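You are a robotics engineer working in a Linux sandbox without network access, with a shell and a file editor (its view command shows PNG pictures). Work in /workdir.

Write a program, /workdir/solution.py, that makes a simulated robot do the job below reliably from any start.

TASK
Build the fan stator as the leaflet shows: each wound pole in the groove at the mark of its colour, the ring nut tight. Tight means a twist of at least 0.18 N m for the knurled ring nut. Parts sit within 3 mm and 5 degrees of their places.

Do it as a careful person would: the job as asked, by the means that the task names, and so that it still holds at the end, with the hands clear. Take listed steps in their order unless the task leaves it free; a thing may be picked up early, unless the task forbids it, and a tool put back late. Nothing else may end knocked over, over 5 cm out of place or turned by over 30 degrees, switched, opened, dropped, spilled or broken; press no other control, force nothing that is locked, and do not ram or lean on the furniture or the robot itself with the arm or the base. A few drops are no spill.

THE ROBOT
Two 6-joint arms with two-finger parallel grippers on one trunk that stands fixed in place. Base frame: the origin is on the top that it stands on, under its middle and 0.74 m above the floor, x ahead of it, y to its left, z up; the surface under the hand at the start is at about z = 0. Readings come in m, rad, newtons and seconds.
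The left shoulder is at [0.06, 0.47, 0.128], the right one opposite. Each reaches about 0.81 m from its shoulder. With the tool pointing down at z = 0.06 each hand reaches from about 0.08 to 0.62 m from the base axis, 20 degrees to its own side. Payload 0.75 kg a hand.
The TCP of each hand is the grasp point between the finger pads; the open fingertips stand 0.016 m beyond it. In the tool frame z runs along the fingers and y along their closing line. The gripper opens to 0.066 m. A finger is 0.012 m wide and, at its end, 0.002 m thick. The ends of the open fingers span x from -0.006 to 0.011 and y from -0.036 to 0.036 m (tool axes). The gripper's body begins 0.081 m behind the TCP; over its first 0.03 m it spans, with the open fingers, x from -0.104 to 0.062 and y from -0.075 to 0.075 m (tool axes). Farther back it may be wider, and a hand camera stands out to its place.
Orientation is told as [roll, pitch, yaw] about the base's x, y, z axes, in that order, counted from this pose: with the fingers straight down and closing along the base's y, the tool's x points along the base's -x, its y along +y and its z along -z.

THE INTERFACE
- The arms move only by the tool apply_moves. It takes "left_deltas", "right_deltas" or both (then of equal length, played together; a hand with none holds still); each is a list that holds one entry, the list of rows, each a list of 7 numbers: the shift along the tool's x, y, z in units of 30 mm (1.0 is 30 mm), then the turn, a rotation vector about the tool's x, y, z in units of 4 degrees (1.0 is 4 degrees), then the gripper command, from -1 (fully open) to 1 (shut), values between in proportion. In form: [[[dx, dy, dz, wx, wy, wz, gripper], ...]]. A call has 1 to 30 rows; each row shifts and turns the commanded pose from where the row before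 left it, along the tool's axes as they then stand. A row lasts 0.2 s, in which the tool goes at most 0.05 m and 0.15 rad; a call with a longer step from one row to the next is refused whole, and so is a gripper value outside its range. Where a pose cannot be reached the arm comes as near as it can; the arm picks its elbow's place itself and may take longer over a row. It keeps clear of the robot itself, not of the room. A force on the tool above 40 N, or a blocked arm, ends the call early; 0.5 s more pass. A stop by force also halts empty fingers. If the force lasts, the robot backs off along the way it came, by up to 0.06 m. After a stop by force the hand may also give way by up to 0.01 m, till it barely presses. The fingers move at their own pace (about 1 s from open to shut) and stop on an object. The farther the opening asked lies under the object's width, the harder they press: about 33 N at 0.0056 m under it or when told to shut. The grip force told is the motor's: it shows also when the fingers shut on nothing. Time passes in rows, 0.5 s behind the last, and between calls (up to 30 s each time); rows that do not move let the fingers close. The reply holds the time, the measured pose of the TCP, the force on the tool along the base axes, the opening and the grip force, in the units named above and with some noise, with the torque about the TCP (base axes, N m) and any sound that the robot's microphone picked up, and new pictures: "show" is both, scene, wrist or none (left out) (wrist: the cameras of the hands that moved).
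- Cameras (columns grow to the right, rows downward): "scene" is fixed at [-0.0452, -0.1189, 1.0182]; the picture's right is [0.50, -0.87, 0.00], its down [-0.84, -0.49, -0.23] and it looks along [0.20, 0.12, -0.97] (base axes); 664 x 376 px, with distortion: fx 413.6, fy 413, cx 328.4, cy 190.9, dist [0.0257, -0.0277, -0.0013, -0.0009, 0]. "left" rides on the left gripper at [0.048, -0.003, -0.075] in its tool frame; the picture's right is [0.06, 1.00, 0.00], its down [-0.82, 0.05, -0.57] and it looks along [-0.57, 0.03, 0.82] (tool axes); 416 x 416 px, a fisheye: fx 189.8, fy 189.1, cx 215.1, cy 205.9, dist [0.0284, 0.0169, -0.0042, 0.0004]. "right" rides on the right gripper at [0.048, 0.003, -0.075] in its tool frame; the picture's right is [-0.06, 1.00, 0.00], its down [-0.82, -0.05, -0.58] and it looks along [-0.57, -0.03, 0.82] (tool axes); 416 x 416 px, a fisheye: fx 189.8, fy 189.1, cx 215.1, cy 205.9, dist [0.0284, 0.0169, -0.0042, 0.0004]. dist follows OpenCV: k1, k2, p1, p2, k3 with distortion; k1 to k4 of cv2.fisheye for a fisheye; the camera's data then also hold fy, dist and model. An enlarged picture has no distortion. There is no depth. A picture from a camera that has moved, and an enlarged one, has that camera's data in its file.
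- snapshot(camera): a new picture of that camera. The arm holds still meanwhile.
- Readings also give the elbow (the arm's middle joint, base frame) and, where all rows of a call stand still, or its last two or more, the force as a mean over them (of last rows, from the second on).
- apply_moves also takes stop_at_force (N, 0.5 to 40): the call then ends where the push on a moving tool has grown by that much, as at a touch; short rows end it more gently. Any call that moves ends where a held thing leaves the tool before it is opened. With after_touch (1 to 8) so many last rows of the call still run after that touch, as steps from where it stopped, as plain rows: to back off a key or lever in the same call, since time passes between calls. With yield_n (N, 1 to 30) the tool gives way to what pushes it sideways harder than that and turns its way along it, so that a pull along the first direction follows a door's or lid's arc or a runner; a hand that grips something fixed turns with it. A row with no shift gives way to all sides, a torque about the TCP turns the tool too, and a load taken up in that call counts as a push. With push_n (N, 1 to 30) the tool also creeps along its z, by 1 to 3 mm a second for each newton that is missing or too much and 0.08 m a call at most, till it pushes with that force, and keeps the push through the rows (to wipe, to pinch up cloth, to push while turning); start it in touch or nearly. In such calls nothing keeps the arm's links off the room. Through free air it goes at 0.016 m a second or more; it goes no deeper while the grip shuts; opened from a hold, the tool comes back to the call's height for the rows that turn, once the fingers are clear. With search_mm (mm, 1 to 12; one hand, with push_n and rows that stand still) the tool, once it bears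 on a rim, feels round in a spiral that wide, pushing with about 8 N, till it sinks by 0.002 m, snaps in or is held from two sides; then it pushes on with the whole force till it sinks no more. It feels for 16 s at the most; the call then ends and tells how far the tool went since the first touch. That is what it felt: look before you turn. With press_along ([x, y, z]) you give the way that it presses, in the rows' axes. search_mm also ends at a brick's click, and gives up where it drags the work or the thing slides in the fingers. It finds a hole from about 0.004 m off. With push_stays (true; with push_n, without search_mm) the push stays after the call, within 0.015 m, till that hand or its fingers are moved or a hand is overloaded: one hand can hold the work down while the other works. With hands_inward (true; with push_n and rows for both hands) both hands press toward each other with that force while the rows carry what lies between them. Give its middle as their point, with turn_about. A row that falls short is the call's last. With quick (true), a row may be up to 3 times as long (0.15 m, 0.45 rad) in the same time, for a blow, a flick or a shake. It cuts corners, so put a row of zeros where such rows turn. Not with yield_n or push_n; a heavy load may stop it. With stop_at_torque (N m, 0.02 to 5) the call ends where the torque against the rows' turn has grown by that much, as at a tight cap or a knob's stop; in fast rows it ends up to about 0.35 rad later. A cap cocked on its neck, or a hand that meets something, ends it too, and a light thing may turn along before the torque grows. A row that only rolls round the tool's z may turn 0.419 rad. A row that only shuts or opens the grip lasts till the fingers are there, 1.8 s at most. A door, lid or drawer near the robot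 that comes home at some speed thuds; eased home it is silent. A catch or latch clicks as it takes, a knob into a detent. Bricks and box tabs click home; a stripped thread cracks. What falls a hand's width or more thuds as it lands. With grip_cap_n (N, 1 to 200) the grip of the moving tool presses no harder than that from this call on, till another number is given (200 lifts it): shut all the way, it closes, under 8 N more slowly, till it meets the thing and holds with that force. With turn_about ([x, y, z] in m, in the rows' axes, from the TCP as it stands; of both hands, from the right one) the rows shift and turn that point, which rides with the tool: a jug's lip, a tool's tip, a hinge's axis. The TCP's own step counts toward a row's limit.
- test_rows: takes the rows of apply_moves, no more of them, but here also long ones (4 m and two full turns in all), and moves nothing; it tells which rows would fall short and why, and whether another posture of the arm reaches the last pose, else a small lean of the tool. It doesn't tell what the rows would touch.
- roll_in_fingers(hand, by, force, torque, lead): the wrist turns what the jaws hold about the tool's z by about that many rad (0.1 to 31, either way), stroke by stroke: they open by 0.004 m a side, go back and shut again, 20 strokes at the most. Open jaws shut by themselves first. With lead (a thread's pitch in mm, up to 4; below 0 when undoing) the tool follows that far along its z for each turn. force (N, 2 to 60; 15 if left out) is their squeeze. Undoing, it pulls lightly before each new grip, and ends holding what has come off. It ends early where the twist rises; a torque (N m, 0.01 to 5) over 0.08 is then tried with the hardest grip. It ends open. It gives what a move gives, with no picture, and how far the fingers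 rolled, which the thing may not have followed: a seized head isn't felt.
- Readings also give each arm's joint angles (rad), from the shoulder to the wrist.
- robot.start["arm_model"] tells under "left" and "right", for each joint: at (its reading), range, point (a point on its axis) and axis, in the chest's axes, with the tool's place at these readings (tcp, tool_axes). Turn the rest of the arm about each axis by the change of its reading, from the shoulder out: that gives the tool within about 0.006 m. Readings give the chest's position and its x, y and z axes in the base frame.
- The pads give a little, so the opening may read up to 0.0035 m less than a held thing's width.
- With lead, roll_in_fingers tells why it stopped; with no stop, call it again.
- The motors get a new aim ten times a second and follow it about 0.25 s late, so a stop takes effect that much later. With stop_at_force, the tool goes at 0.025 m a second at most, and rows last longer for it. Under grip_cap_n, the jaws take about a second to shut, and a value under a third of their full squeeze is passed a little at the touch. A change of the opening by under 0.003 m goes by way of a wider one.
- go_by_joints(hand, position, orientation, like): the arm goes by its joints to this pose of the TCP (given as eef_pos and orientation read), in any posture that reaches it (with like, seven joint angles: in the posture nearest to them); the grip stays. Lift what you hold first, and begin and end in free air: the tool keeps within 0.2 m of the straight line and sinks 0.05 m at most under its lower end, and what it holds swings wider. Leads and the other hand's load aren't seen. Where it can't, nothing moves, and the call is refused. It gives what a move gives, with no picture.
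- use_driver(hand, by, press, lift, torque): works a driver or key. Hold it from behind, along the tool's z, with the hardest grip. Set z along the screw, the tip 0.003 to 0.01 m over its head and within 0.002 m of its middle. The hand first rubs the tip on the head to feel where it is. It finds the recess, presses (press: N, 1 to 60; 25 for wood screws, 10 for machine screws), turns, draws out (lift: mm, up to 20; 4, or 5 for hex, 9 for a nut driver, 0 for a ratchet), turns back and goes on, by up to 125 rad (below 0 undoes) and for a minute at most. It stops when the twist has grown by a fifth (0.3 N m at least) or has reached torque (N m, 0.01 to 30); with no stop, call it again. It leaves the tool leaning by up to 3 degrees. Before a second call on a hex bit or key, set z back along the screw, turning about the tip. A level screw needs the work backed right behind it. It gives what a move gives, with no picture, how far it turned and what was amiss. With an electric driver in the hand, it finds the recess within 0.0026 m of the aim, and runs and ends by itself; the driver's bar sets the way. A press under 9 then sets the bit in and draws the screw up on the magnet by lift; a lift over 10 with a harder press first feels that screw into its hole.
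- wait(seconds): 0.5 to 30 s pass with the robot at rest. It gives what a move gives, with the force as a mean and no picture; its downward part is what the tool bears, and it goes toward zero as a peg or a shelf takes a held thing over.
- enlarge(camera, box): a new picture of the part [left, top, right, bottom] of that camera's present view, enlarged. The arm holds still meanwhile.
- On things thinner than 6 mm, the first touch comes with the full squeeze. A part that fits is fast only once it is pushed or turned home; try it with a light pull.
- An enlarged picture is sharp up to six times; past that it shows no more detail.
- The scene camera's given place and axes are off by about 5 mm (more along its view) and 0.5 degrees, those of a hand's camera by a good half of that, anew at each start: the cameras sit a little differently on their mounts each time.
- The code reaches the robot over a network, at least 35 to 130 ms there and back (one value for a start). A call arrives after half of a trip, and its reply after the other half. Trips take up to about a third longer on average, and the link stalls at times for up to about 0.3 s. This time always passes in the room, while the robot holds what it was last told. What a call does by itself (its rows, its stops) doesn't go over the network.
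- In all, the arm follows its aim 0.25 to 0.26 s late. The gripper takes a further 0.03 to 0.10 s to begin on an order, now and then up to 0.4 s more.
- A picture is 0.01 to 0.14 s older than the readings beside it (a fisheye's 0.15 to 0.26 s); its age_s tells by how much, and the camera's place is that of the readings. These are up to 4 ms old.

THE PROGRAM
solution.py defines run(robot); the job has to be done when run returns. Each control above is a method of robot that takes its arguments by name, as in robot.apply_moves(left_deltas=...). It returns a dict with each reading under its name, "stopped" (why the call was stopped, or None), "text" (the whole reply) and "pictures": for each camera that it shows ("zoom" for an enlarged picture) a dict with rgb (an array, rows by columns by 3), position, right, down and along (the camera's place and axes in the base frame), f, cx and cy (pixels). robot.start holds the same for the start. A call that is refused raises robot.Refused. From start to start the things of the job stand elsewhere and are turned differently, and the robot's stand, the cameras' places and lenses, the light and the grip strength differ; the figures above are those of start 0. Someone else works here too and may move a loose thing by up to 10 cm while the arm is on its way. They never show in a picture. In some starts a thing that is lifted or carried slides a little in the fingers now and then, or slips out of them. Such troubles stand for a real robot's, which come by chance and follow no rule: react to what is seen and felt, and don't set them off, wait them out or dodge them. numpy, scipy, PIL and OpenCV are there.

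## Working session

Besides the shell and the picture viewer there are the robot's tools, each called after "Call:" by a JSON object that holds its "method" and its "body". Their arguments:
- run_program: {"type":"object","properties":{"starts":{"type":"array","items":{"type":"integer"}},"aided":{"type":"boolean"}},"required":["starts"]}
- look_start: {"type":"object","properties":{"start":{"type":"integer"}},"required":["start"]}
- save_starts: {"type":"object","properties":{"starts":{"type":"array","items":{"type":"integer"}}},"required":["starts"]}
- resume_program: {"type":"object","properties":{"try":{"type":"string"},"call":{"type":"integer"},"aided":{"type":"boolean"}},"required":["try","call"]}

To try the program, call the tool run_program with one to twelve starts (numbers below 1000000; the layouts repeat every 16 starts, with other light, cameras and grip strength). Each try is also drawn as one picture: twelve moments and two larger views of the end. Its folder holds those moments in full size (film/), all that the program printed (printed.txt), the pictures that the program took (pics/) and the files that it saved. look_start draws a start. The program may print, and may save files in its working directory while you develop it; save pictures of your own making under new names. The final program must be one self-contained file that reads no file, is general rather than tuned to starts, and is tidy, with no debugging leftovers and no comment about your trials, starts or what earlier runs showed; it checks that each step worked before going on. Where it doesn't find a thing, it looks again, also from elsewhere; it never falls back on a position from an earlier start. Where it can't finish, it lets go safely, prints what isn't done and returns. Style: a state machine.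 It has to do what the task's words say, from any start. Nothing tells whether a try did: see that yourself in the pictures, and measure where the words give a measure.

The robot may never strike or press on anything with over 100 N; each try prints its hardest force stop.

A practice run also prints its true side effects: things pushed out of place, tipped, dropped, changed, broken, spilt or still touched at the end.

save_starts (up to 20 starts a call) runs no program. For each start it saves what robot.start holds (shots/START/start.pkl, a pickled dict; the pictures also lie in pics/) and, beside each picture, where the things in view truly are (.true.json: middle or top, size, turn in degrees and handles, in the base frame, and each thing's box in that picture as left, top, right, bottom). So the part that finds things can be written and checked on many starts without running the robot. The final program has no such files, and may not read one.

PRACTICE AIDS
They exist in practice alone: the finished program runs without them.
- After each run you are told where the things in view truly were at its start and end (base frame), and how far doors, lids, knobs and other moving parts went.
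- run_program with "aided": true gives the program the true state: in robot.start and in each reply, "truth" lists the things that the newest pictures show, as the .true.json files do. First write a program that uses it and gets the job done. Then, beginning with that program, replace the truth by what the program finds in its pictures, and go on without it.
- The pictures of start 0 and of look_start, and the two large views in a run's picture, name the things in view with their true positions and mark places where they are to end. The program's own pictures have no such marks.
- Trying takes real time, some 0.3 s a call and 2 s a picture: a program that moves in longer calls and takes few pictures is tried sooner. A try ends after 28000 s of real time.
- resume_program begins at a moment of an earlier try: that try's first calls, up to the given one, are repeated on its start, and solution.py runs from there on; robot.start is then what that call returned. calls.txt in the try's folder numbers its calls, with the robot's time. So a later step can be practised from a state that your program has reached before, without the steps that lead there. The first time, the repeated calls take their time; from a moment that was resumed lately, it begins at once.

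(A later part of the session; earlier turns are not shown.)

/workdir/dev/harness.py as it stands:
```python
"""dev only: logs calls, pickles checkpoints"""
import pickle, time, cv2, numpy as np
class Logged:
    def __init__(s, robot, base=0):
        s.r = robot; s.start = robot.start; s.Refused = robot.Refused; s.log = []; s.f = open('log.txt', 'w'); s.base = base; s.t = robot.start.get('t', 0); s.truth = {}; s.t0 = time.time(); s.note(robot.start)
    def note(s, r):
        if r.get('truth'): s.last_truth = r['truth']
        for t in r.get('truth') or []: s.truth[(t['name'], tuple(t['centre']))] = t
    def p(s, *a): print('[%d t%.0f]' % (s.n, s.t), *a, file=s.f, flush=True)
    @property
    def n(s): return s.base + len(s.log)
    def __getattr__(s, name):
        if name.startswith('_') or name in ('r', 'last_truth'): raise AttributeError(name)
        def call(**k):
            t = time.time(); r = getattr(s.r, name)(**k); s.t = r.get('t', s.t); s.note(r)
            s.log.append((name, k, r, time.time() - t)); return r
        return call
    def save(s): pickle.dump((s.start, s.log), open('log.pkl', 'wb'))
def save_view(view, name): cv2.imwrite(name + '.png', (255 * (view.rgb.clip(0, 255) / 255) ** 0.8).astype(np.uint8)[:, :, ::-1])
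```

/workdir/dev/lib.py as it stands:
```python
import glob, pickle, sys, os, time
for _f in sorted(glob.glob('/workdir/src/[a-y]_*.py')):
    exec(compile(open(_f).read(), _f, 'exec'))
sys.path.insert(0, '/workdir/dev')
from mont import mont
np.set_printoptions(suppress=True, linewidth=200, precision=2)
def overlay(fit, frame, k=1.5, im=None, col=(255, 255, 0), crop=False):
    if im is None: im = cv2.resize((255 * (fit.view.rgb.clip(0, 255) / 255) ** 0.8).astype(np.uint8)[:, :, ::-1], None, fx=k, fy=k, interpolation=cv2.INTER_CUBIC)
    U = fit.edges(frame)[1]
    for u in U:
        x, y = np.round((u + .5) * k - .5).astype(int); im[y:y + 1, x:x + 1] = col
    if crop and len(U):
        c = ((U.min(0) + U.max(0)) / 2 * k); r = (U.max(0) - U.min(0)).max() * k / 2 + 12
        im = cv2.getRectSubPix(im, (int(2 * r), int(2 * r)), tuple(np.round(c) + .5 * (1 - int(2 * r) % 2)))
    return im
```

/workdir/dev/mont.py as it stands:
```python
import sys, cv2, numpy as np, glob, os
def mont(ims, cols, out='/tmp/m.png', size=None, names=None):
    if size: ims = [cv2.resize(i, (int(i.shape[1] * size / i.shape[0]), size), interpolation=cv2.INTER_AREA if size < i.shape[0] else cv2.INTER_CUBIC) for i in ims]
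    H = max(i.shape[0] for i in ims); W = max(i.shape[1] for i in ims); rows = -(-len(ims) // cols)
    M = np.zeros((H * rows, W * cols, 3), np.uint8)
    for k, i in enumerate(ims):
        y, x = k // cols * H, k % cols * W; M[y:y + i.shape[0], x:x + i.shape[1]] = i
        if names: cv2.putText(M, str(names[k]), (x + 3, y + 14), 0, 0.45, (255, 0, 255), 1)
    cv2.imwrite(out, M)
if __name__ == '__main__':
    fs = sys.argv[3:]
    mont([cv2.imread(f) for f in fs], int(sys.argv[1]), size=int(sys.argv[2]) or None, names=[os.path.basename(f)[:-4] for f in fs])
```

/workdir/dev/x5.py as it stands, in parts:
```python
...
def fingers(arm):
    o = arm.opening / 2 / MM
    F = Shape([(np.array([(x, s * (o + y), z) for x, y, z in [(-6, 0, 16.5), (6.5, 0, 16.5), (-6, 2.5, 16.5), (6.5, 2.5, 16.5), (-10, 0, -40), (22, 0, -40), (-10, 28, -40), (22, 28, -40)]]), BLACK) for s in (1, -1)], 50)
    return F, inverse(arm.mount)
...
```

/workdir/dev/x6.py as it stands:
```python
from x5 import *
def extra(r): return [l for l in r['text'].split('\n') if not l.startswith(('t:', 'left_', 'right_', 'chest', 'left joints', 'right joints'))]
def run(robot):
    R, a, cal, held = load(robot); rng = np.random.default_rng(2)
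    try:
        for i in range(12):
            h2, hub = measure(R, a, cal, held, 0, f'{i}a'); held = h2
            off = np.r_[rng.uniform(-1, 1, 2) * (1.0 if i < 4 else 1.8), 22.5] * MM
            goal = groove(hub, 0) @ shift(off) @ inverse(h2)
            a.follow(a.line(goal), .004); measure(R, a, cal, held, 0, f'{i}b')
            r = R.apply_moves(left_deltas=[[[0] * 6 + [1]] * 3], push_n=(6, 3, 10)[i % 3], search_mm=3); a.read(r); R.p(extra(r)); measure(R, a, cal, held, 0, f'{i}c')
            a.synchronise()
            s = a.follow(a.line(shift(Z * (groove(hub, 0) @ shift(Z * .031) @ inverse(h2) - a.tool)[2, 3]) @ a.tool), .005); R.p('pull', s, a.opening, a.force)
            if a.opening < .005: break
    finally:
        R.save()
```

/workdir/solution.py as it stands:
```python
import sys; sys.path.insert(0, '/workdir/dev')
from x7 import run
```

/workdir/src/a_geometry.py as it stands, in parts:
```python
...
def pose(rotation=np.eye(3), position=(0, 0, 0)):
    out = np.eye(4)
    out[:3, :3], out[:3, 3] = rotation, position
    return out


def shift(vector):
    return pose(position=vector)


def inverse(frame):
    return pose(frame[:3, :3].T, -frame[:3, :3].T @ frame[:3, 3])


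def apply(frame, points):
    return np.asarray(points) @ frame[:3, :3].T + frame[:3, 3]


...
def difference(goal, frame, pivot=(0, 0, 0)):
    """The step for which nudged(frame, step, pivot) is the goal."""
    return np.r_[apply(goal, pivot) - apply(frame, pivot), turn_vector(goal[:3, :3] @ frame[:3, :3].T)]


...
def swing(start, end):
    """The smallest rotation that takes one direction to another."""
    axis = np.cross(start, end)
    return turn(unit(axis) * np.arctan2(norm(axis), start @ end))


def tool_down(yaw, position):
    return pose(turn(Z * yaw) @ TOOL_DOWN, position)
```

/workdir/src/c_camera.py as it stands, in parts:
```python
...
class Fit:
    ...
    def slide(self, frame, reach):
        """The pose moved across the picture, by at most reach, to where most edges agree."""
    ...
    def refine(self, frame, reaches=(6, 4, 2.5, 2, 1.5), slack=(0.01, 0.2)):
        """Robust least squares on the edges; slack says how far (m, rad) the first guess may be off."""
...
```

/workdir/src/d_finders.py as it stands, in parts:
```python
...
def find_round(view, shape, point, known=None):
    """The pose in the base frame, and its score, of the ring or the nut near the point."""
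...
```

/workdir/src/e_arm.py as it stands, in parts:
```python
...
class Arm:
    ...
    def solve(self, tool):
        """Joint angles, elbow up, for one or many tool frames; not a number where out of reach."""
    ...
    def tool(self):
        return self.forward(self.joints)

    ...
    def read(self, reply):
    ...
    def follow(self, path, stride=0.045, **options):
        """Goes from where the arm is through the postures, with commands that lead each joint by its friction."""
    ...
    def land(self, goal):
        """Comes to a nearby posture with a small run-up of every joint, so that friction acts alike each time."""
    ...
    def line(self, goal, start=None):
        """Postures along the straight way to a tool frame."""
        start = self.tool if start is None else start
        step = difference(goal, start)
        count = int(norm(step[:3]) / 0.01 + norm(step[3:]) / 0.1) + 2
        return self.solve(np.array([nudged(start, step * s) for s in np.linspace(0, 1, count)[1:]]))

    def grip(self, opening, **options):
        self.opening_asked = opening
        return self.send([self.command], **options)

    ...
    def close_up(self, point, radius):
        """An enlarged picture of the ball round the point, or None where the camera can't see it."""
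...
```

```bash
cd /workdir; cat > dev/x8.py <<'E'
from x5 import *
from x6 import extra
def load(robot, path):
    n, arms, cal, *rest = pickle.load(open(path, 'rb')); R = Logged(robot, n)
    for x in arms: x.robot = R
    return (R, arms, cal, *rest)
def store(R, arms, cal, *rest, name='state.pkl'):
    for x in arms: x.robot = None
    pickle.dump((R.n, arms, cal, *rest), open(name, 'wb')); R.p('saved', name)
    for x in arms: x.robot = R
def measure(R, a, cal, S, held, name):
    v = a.close_up(apply(a.tool @ held, [0, 0, .005]), 0.045); fs = fingers(a)
    F = Fit(v, S, RED, [fs]); f = F.refine(F.slide(inverse(a.mount) @ held, .003), (8, 6, 4, 3, 2, 2))
    w = a.close_up(apply(cal.hub, [0, 0, .02]), 0.075)
    H = Fit(w, HUB, RED, [fs, (S, f)]); h = H.refine(H.slide(inverse(v.frame) @ cal.hub, .004), (6, 4, 3, 2, 2), (.003, .01))
    rel = inverse(h) @ f
    R.p(name, 'q %.2f %.2f' % (F.quality, H.quality), 'rel', np.round(rel[:3, 3] * 1e3, 2), np.round(rel[:2, 2] / DEG, 1), 'held', np.round((a.mount @ f)[:3, 3] * 1e3, 1), np.round((a.mount @ f)[:2, 2] / DEG, 1), 'F', a.force, 'op', a.opening, 'z', a.tool[2, 3])
    cv2.imwrite(name + '.png', np.hstack([overlay(F, f, 1), overlay(H, h, 1)]))
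    return a.mount @ f, v.frame @ h
def pick(R, a, S, c, zg, opening):
    a.opening_asked = opening; a.follow([a.solve(tool_down(0, c + Z * .07))])
    P, s = find_round(a.close_up(c, .04 if S is RING else .028), S, c); R.p('found', s, P[:3, 3], P[:2, 2])
    T = tool_down(0, P[:3, 3] + Z * zg); a.follow(a.line(shift(Z * .02) @ T), .02); a.follow(a.line(T), .007); R.p('err', difference(T, a.tool) * 1e3)
    a.grip(0); R.p(a.opening, a.squeeze); held = inverse(a.tool) @ P
    a.follow(a.line(shift(Z * .09) @ a.tool), .02); return held
def over(a, hub, held, z, off=(0, 0)):
    P = a.tool @ held; return pose(swing(P[:3, 2], hub[:3, 2]) @ P[:3, :3], apply(hub, [*off, z])) @ inverse(held)
def run(robot):
    R, arms, cal, T = load(robot, '/workdir/runs/016_start6/state.pkl'); a = arms[1]
    try:
        C = {n: np.array([t for t in T if n in t['name']][0]['centre']) + [-.008, .007, 0] for n in ('conn', 'nut')}
        held = pick(R, a, RING, C['conn'], .018, .066)
        a.follow([a.solve(over(a, cal.hub, held, .085))]); held, hub = measure(R, a, cal, RING, held, 'r1')
        a.land(a.solve(over(a, hub, held, .074))); held, hub = measure(R, a, cal, RING, held, 'r2')
        a.follow(a.line(over(a, hub, held, .049)), .003); held, hub = measure(R, a, cal, RING, held, 'r3')
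        a.grip(.060); a.follow(a.line(shift(Z * .07) @ a.tool), .02)
        v = a.close_up(apply(hub, Z * .05), .04); P, s = find_round(v, RING, apply(hub, Z * .048)); R.p('ring', s, (inverse(hub) @ P)[:3, 3] * 1e3); save_view(v, 'ring_on')
        held = pick(R, a, NUT, C['nut'], .018, .044)
        a.follow([a.solve(over(a, cal.hub, held, .085))]); held, hub = measure(R, a, cal, NUT, held, 'n1')
        a.land(a.solve(over(a, hub, held, .072))); held, hub = measure(R, a, cal, NUT, held, 'n2')
        store(R, arms, cal, held, hub)
        r = R.apply_moves(right_deltas=[[[0] * 6 + [1]] * 10], push_n=4); a.read(r); R.p(extra(r)); measure(R, a, cal, NUT, held, 'n3')
        for i in range(4):
            r = R.roll_in_fingers(hand='right', by=6.28, force=20, torque=.3, lead=1.75); a.read(r); R.p(extra(r), a.torque, R.log[-1][3]); held, hub = measure(R, a, cal, NUT, held, f'n{i+4}')
    finally:
        R.save()
E
sed -i 's/from x7/from x8/' solution.py
```

```text
(no output)
```

Call:
{"method": "resume_program", "body": {"try": "016_start6", "call": 36}}

```text
start 6: the program ran to its end; ended at 237 s after 45 calls; force stops 0; side effects: none; picture: runs/017_start6/film.png
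truly, at the start (base frame, m): red wound pole middle [0.348, 0.205, 0.031], turned 26.0 degrees; yellow wound pole middle [0.231, 0.294, 0.031], turned 125.0 degrees; blue wound pole middle [0.276, -0.26, 0.031], turned 74.0 degrees; red wound pole middle [0.161, 0.085, 0.023], turned -86.0 degrees; yellow wound pole middle [0.163, -0.271, 0.023], turned -85.0 degrees; blue wound pole middle [0.406, 0.267, 0.023], turned 24.0 degrees; red wound pole middle [0.215, -0.138, 0.031], turned 171.0 degrees; yellow wound pole middle [0.292, 0.109, 0.031], turned -51.0 degrees; blue wound pole middle [0.231, 0.205, 0.031], turned -179.0 degrees; connection ring middle [0.317, -0.149, 0.013], turned -144.0 degrees; knurled ring nut middle [0.355, -0.255, 0.015], turned 41.0 degrees; stator hub stand middle [0.27, -0.01, 0.034], turned -90.0 degrees; stator leaflet middle [0.5, -0.01, 0.133], turned -90.0 degrees; ring board middle [0.281, -0.222, 0.004], turned -75.0 degrees; pole board middle [0.27, 0.205, 0.004], turned -90.0 degrees
truly, at the end (base frame, m): red wound pole middle [0.348, 0.205, 0.031], turned 26.0 degrees; yellow wound pole middle [0.231, 0.294, 0.031], turned 125.0 degrees; blue wound pole middle [0.276, -0.26, 0.031], turned 74.0 degrees; red wound pole middle [0.161, 0.085, 0.023], turned -86.0 degrees; yellow wound pole middle [0.163, -0.271, 0.023], turned -85.0 degrees; blue wound pole middle [0.406, 0.267, 0.023], turned 24.0 degrees; red wound pole middle [0.215, -0.138, 0.031], turned 171.0 degrees; yellow wound pole middle [0.292, 0.109, 0.031], turned -51.0 degrees; blue wound pole middle [0.231, 0.205, 0.031], turned -179.0 degrees; connection ring middle [0.269, -0.013, 0.048], turned -141.0 degrees; knurled ring nut middle [0.269,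 -0.013, 0.069], turned 79.0 degrees; stator hub stand middle [0.269, -0.013, 0.034], turned -91.0 degrees; ring board middle [0.281, -0.223, 0.004], turned -75.0 degrees; stator leaflet middle [0.5, -0.01, 0.133], turned -90.0 degrees; pole board middle [0.27, 0.205, 0.004], turned -90.0 degrees; varnish tin middle [0.64, 0.52, 0.06], turned -78.0 degrees
```

```bash
cd /workdir/runs/017_start6; cat log.txt; python3 ../../dev/mont.py 3 280 r?.png n?.png ring_on.png
```

```text
[38 t55] found 0.34296373 [ 0.31 -0.14  0.01] [ 0.01 -0.01]
[40 t59] err [ 0.39 -0.41  1.72  2.18 -4.8  -3.57]
[41 t60] 0.0518 32.8
[45 t64] r1 q 0.35 0.63 rel [-1.16 -3.53 86.  ] [-0.2  0.9] held [-1.1 -0.8 13.9] [-0.6 -1.3] F [-2.4 -5.  -1.3] op 0.0518 z 0.10042843369989576
[48 t66] r2 q 0.34 0.63 rel [-0.62 -2.18 76.72] [-0.  -1.9] held [-1.1 -0.5 14. ] [-0.7  1.1] F [-1.5 -4.  -1.3] op 0.0518 z 0.09131686388732671
[51 t69] r3 q 0.35 0.57 rel [ 0.08  0.55 47.69] [ 0.  -0.4] held [-1.1 -0.5 13.9] [-0.6  1.2] F [ 1.8  6.3 -0.7] op 0.0518 z 0.062382392540480724
[54 t73] ring 0.39799306 [-0.05 -1.14 43.98]
[56 t75] found 0.4704172 [ 0.35 -0.25  0.01] [ 0.02 -0.02]
[58 t79] err [ 0.58  1.34  1.38  3.53 -4.93 -0.2 ]
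[59 t80] 0.0266 33.1
[63 t84] n1 q 0.48 0.44 rel [-0.23 -0.33 86.87] [ 0.6 -0.7] held [-0.6 -0.8 14.4] [-0.5 -0.1] F [-2.9 -5.1 -2. ] op 0.0266 z 0.10220284637759955
[66 t87] n2 q 0.44 0.47 rel [-1.09 -1.77 74.37] [-0.7 -0.9] held [-0.1 -0.9 13.8] [-1.3  0.8] F [ 0.2 -0.7  0.2] op 0.0266 z 0.08885965627926018
[66 t87] saved state.pkl
[67 t90] []
[69 t90] n3 q 0.52 0.51 rel [-0.96 -2.15 67.81] [-0.7 -0.2] held [-0.2 -0.9 13.9] [-1.3  0.5] F [-0.04 -0.61  4.7 ] op 0.0266 z 0.08219301257664896
[70 t158] ['fingers rolled: 6.283', 'strokes: 7'] [ 0.06 -0.03 -0.01] 35.97165322303772
[72 t158] n4 q 0.14 0.43 rel [-0.72 -2.04 49.92] [ 2.3 -0. ] held [ 0.2 -1.6 11.9] [-1.7  0.1] F [0.85 0.8  0.68] op 0.0659 z 0.06250502011191933
[73 t178] ['fingers rolled: 6.283', 'strokes: 3'] [-0.07  0.06 -0.04] 11.488677024841309
[75 t178] n5 q 0.29 0.40 rel [ 0.55  0.45 48.89] [-1.4 -0.6] held [ 0.5 -1.  13. ] [-1.9  0.2] F [0.63 1.   0.13] op 0.0659 z 0.06253677073403219
[76 t208] ['fingers rolled: 6.283', 'strokes: 4'] [ 0.1  -0.03 -0.03] 15.265373229980469
[78 t208] n6 q 0.27 0.41 rel [ 1.64 -0.51 51.55] [-1.8  2.2] held [0.3 0.7 9.2] [-2.1 -2.8] F [ 0.04  0.43 -0.79] op 0.0659 z 0.061512050687832304
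[79 t236] ['fingers rolled: 6.283', 'strokes: 4'] [ 0.11 -0.02  0.03] 17.219662189483643
[81 t236] n7 q 0.19 0.44 rel [ 3.06 -0.38 53.74] [-3.   2.2] held [2.9 0.8 9.9] [-3.5 -3. ] F [-0.99 -1.92 -0.78] op 0.0659 z 0.06435871833737405
```

View /tmp/m.png

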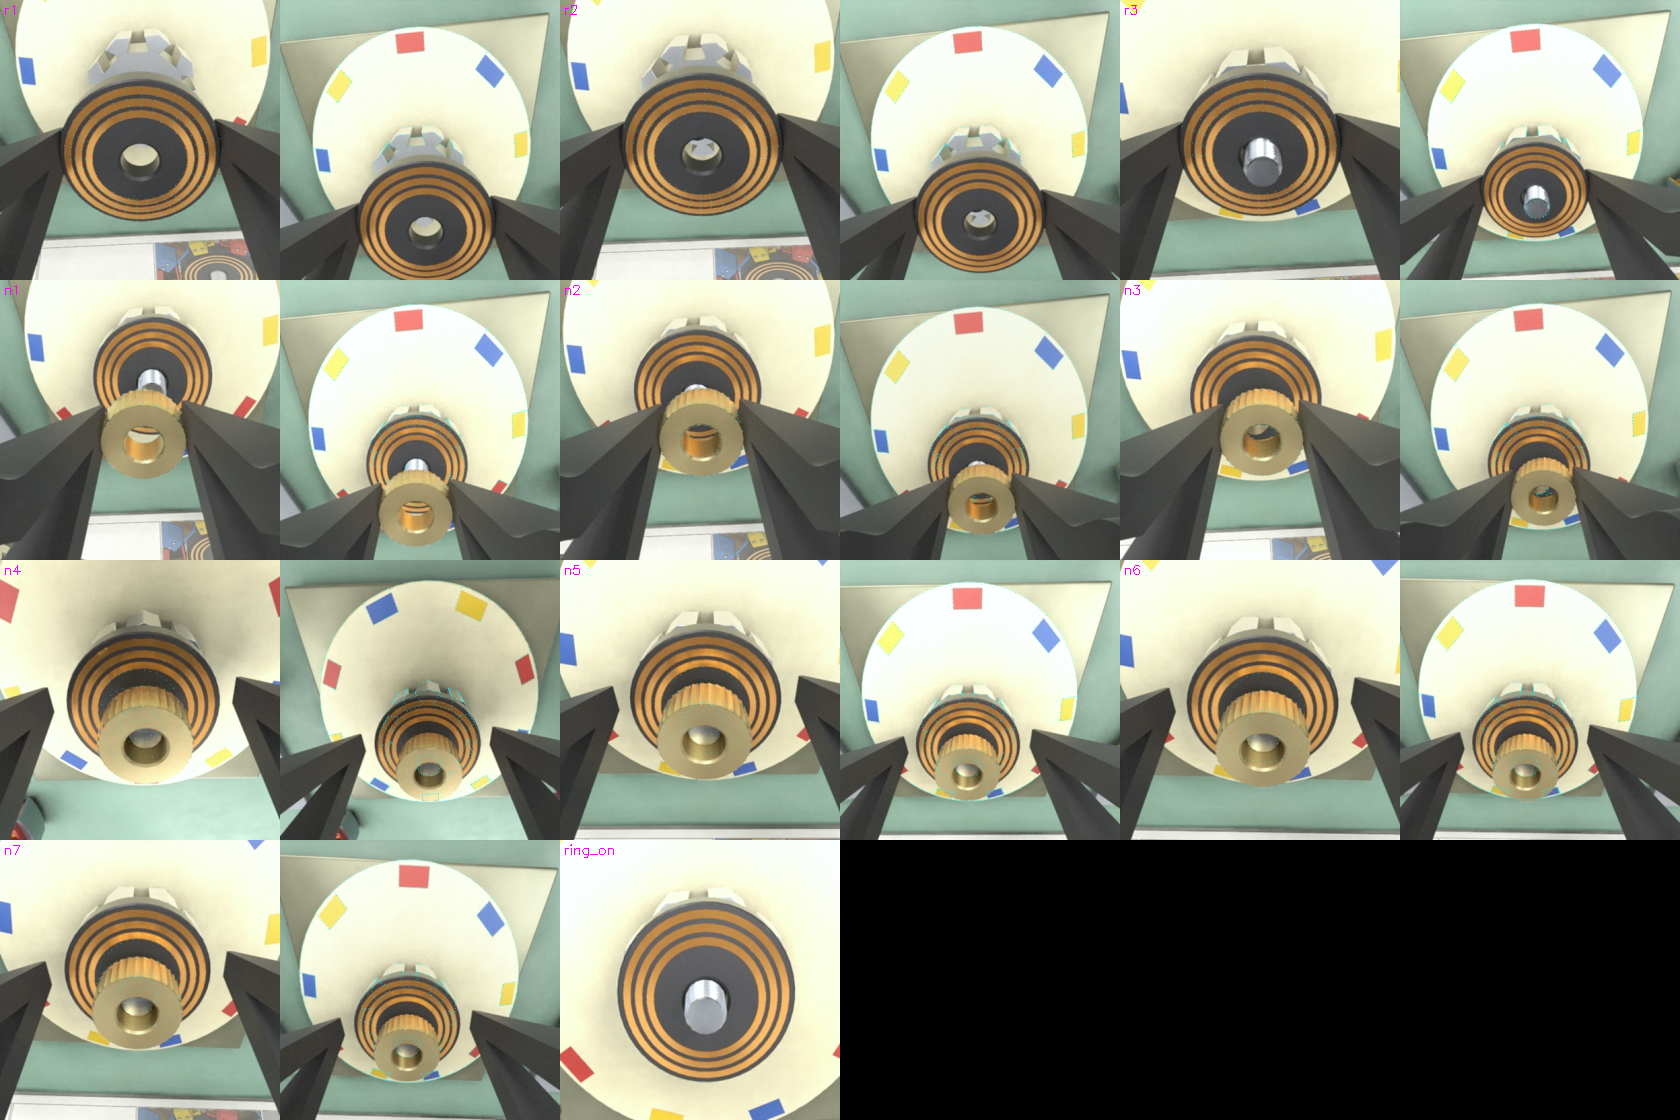

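```bash
cd /workdir; ls src dev runs; wc -l src/* dev/*.py; cat src/a_geometry.py src/b_shapes.py
```

```text
dev:
__pycache__
an1.py
base.py
cal1.py
cal2.py
col1.py
col2.py
data1.py
fit.py
fithub.py
fithub2.py
fitpole.py
harness.py
k1.py
k2.py
k3.py
layouts.py
lib.py
m1.py
mont.py
plot.py
state_x1.pkl
t_pole.py
t_round.py
walls.py
x1.py
x2.py
x3.py
x4.py
x5.py
x6.py
x7.py
x8.py

runs:
002_start13
003_start13
004_start3
005_start3
006_start3
007_start0
007_start1
007_start15
007_start8
007_start9
008_start6
009_start6
010_start10
010_start13
010_start6
011_start13
012_start13
013_start6
014_start6
015_start6
016_start0
016_start13
016_start6
017_start6

src:
a_geometry.py
b_shapes.py
c_camera.py
d_finders.py
e_arm.py
f_calibration.py
   75 src/a_geometry.py
  131 src/b_shapes.py
  166 src/c_camera.py
  120 src/d_finders.py
  176 src/e_arm.py
   62 src/f_calibration.py
   16 dev/an1.py
  115 dev/base.py
   36 dev/cal1.py
   30 dev/cal2.py
   12 dev/col1.py
   12 dev/col2.py
   12 dev/data1.py
   81 dev/fit.py
   38 dev/fithub.py
   19 dev/fithub2.py
   47 dev/fitpole.py
   19 dev/harness.py
   17 dev/k1.py
   29 dev/k2.py
   11 dev/k3.py
   11 dev/layouts.py
   15 dev/lib.py
   28 dev/m1.py
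   12 dev/mont.py
   17 dev/plot.py
   12 dev/t_pole.py
   11 dev/t_round.py
   16 dev/walls.py
   50 dev/x1.py
   30 dev/x2.py
   21 dev/x3.py
   18 dev/x4.py
   29 dev/x5.py
   16 dev/x6.py
   31 dev/x7.py
   46 dev/x8.py
 1587 total
import cv2
import numpy as np
from scipy.optimize import least_squares
from scipy.spatial import ConvexHull
from scipy.spatial.transform import Rotation

MM = 0.001
DEG = np.pi / 180
X, Y, Z = np.eye(3)
TOOL_DOWN = np.diag([-1.0, 1.0, -1.0])


# ---------------------------------------------------------------- poses

def turn(vector):
    return cv2.Rodrigues(np.asarray(vector, float))[0]


def turn_vector(matrix):
    return Rotation.from_matrix(matrix).as_rotvec()


def pose(rotation=np.eye(3), position=(0, 0, 0)):
    out = np.eye(4)
    out[:3, :3], out[:3, 3] = rotation, position
    return out


def shift(vector):
    return pose(position=vector)


def inverse(frame):
    return pose(frame[:3, :3].T, -frame[:3, :3].T @ frame[:3, 3])


def apply(frame, points):
    return np.asarray(points) @ frame[:3, :3].T + frame[:3, 3]


def nudged(frame, step, pivot=(0, 0, 0)):
    """The frame shifted by step[:3] and turned by step[3:] about its own point pivot."""
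    rotation = turn(step[3:]) @ frame[:3, :3]
    return pose(rotation, apply(frame, pivot) + step[:3] - rotation @ pivot)


def difference(goal, frame, pivot=(0, 0, 0)):
    """The step for which nudged(frame, step, pivot) is the goal."""
    return np.r_[apply(goal, pivot) - apply(frame, pivot), turn_vector(goal[:3, :3] @ frame[:3, :3].T)]


def norm(vectors):
    return np.linalg.norm(vectors, axis=-1)


def unit(vectors):
    return vectors / np.maximum(norm(vectors), 1e-12)[..., None]


def heading(angle):
    return np.array([np.cos(angle), np.sin(angle), 0.0])


def wrapped(angle):
    return (angle + np.pi) % (2 * np.pi) - np.pi


def swing(start, end):
    """The smallest rotation that takes one direction to another."""
    axis = np.cross(start, end)
    return turn(unit(axis) * np.arctan2(norm(axis), start @ end))


def tool_down(yaw, position):
    return pose(turn(Z * yaw) @ TOOL_DOWN, position)
# ---------------------------------------------------------------- shapes of the parts

NOTHING, STEEL, PLASTIC, COPPER, CREAM, RED, YELLOW, BLUE, BLACK, BRASS = range(10)


class Shape:
    """A union of convex solids, each given by its corners in mm and its material."""

    def __init__(self, solids, spacing=0.8):
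        planes, owners, edges = [], [], []
        for index, (corners, _) in enumerate(solids):
            hull = ConvexHull(np.asarray(corners, float))
            faces = np.unique(hull.equations.round(5), axis=0)
            planes.append(faces)
            owners += [index] * len(faces)
            for i, j in ((i, j) for i, near in enumerate(hull.neighbors) for j in near if i < j):
                first, second = hull.equations[[i, j], :3]
                if first @ second < 0.99999:
                    a, b = hull.points[np.intersect1d(hull.simplices[i], hull.simplices[j])]
                    count = max(1, round(norm(b - a) / spacing))
                    edges += [np.r_[(a + (b - a) * (k + 0.5) / count) * MM, unit(b - a), first, second, index]
                              for k in range(count)]
        planes, edges = np.vstack(planes), np.array(edges)
        self.normals, self.offsets = planes[:, :3].astype(np.float32), planes[:, 3] * MM
        self.first_plane = np.searchsorted(owners, np.arange(len(solids)))
        self.materials = np.array([material for _, material in solids])
        self.solids = [np.asarray(corners, float) * MM for corners, _ in solids]
        self.corners = np.vstack(self.solids)
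        self.centre = (self.corners.min(0) + self.corners.max(0)) / 2
        self.points, self.tangents, self.left, self.right = np.split(edges[:, :12], 4, axis=1)
        self.owners = edges[:, 12].astype(int)

    def cast(self, eye, directions):
        """Distance to the first solid along each ray from the eye, and that solid's number or -1."""
        slope = self.normals @ directions.T.astype(np.float32)
        slope[slope == 0] = 1e-9
        reach = -(self.normals @ eye + self.offsets).astype(np.float32)[:, None] / slope
        entries, exits = np.where(slope < 0, reach, 0), np.where(slope > 0, reach, 9)
        distance, solid = np.full(len(directions), 9.0), np.full(len(directions), -1)
        for index, (a, b) in enumerate(zip(self.first_plane, np.r_[self.first_plane[1:], len(slope)])):
            entry = entries[a:b].max(0)
            hit = (entry < exits[a:b].min(0)) & (entry < distance)
            distance[hit], solid[hit] = entry[hit], index
        return distance, solid

    def material_of(self, solid):
        return np.where(solid < 0, NOTHING, self.materials[solid])

    def outline(self, eye, wanted):
        """Edge points seen from the eye: place, direction across, material behind and ahead."""
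        sight = unit(self.points - eye)
        front_left, front_right = (sight * self.left).sum(1) < 0, (sight * self.right).sum(1) < 0
        sharp = (self.left * self.right).sum(1) < 0.75
        across = np.cross(sight, self.tangents)
        chosen = wanted & ((front_left ^ front_right) | (front_left & front_right & sharp)) & (norm(across) > 0.2)
        points, across, owners = self.points[chosen], unit(across[chosen]), self.owners[chosen]
        depth = norm(points - eye)
        (d0, s0), (d1, s1) = (self.cast(eye, unit(points + side * across - eye)) for side in (-0.15 * MM, 0.15 * MM))
        m0, m1 = self.material_of(s0), self.material_of(s1)
        seen = (np.minimum(d0, d1) > depth - 1.2 * MM) & ((s0 == owners) | (s1 == owners))
        crease = ((m0 == STEEL) | (m0 == BRASS)) & ((s0 == s1) | (np.abs(d0 - d1) > 3 * MM))
        keep = seen & ((m0 != m1) | crease)
        return points[keep], across[keep], m0[keep], m1[keep]


def prism(polygon, bottom, top):
    return np.array([(x, y, z) for z in (bottom, top) for x, y in polygon], float)


def mirrored(half):
    return list(half) + [(x, -y) for x, y in half]


def circle(radius, count=32):
    return [radius * heading(2 * np.pi * k / count)[:2] for k in range(count)]


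def block(near, far, half_width, bottom, top, bevel=0.0):
    corners = prism(mirrored([(near, half_width), (far, half_width)]), bottom, top)
    inward = np.sign(corners.mean(0) - corners) * bevel
    return np.vstack([corners + inward * (1 - axis) for axis in (X, Y, Z)]) if bevel else corners


def winding(x, half_width, bottom, top, radius):
    arc = [(radius * np.cos(a), radius * np.sin(a)) for a in np.linspace(0, np.pi / 2, 4)]
    return [(x, side * (half_width - radius + dy), z)
            for dy, dz in arc for side in (1, -1) for z in (top - radius + dz, bottom + radius - dz)]


# The hub's frame stands on the bench under the shaft; its x points at a red mark.
GROOVES = 9
PITCH = 2 * np.pi / GROOVES
MARKS = (RED, YELLOW, BLUE)
PLATE_TOP, DISC_TOP, HUB_TOP, SHAFT_TOP = 12 * MM, 18 * MM, 43 * MM, 68 * MM
MARK_RADIUS = 64.25 * MM


def hub_solids():
    corner = np.tan(PITCH / 2)
    flank = np.array([(20.15, 4.97, 0), (26.0, 3.11, 0), (26.0, 26.0 * corner, 0)])
    tooth = np.vstack([flank, flank[:2] * (1, -1, 1) @ turn(Z * PITCH).T])[:, :2]
    turns = [turn(Z * PITCH * k).T for k in range(GROOVES)]
    core = [(np.array([20.15, 20.15 * corner, 0]) @ t)[:2] for t in turns]
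    return ([(prism(circle(69.05, 48), 12, 18), CREAM), (prism(core, 18, 43), STEEL),
             (np.vstack([prism(circle(5.95, 16), 43, 67), prism(circle(5.03, 16), 43, 68)]), STEEL)]
            + [(prism(tooth, 18, 43) @ t, STEEL) for t in turns]
            + [(block(59.7, 68.8, 7, 17.9, 18.1) @ t, MARKS[k % 3]) for k, t in enumerate(turns)])


# A pole's frame is that of the hub turned to its groove and raised to the disc: x runs from dovetail to shoe.
def pole_solids():
    return [(prism(mirrored([(20.5, 4.5), (26.6, 2.45)]), 5, 25), STEEL),
            (block(26.6, 29.2, 5, 5, 25), STEEL),
            (block(29.2, 31.5, 8.9, 0, 29.6, 0.45), PLASTIC),
            (winding(31.5, 7.7, 2, 28, 2.5) + winding(52.2, 12.5, 2, 28, 2.5), COPPER),
            (block(52.2, 54.4, 14, 0, 29.6, 0.45), PLASTIC),
            (block(40.4, 54.4, 5.8, 27.8, 45, 0.45), PLASTIC),
            (prism(mirrored([(54.4, 17), (56.3, 17), (58.0, 9), (58.7, 2)]), 5, 25), STEEL)]


# The frames of ring and nut lie in the middle of their lower faces.
def ring_solids():
    bands = zip((25.2, 23.0, 21.7, 19.5, 18.2, 16.0), [COPPER, BLACK] * 3)
    return [(prism(circle(27), 0, 10), BLACK)] + [(prism(circle(radius), 5, 10.01 + 0.01 * layer), material)
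                                                  for layer, (radius, material) in enumerate(bands)]


def nut_solids():
    section = [(6.2, 1), (7.2, 0), (13.9, 0), (13.9, 13), (7.2, 13), (6.2, 12)]
    return [([radius * heading((k + side) * 18 * DEG) + z * Z for radius, z in section for side in (0, 1)], BRASS)
            for k in range(20)]
```

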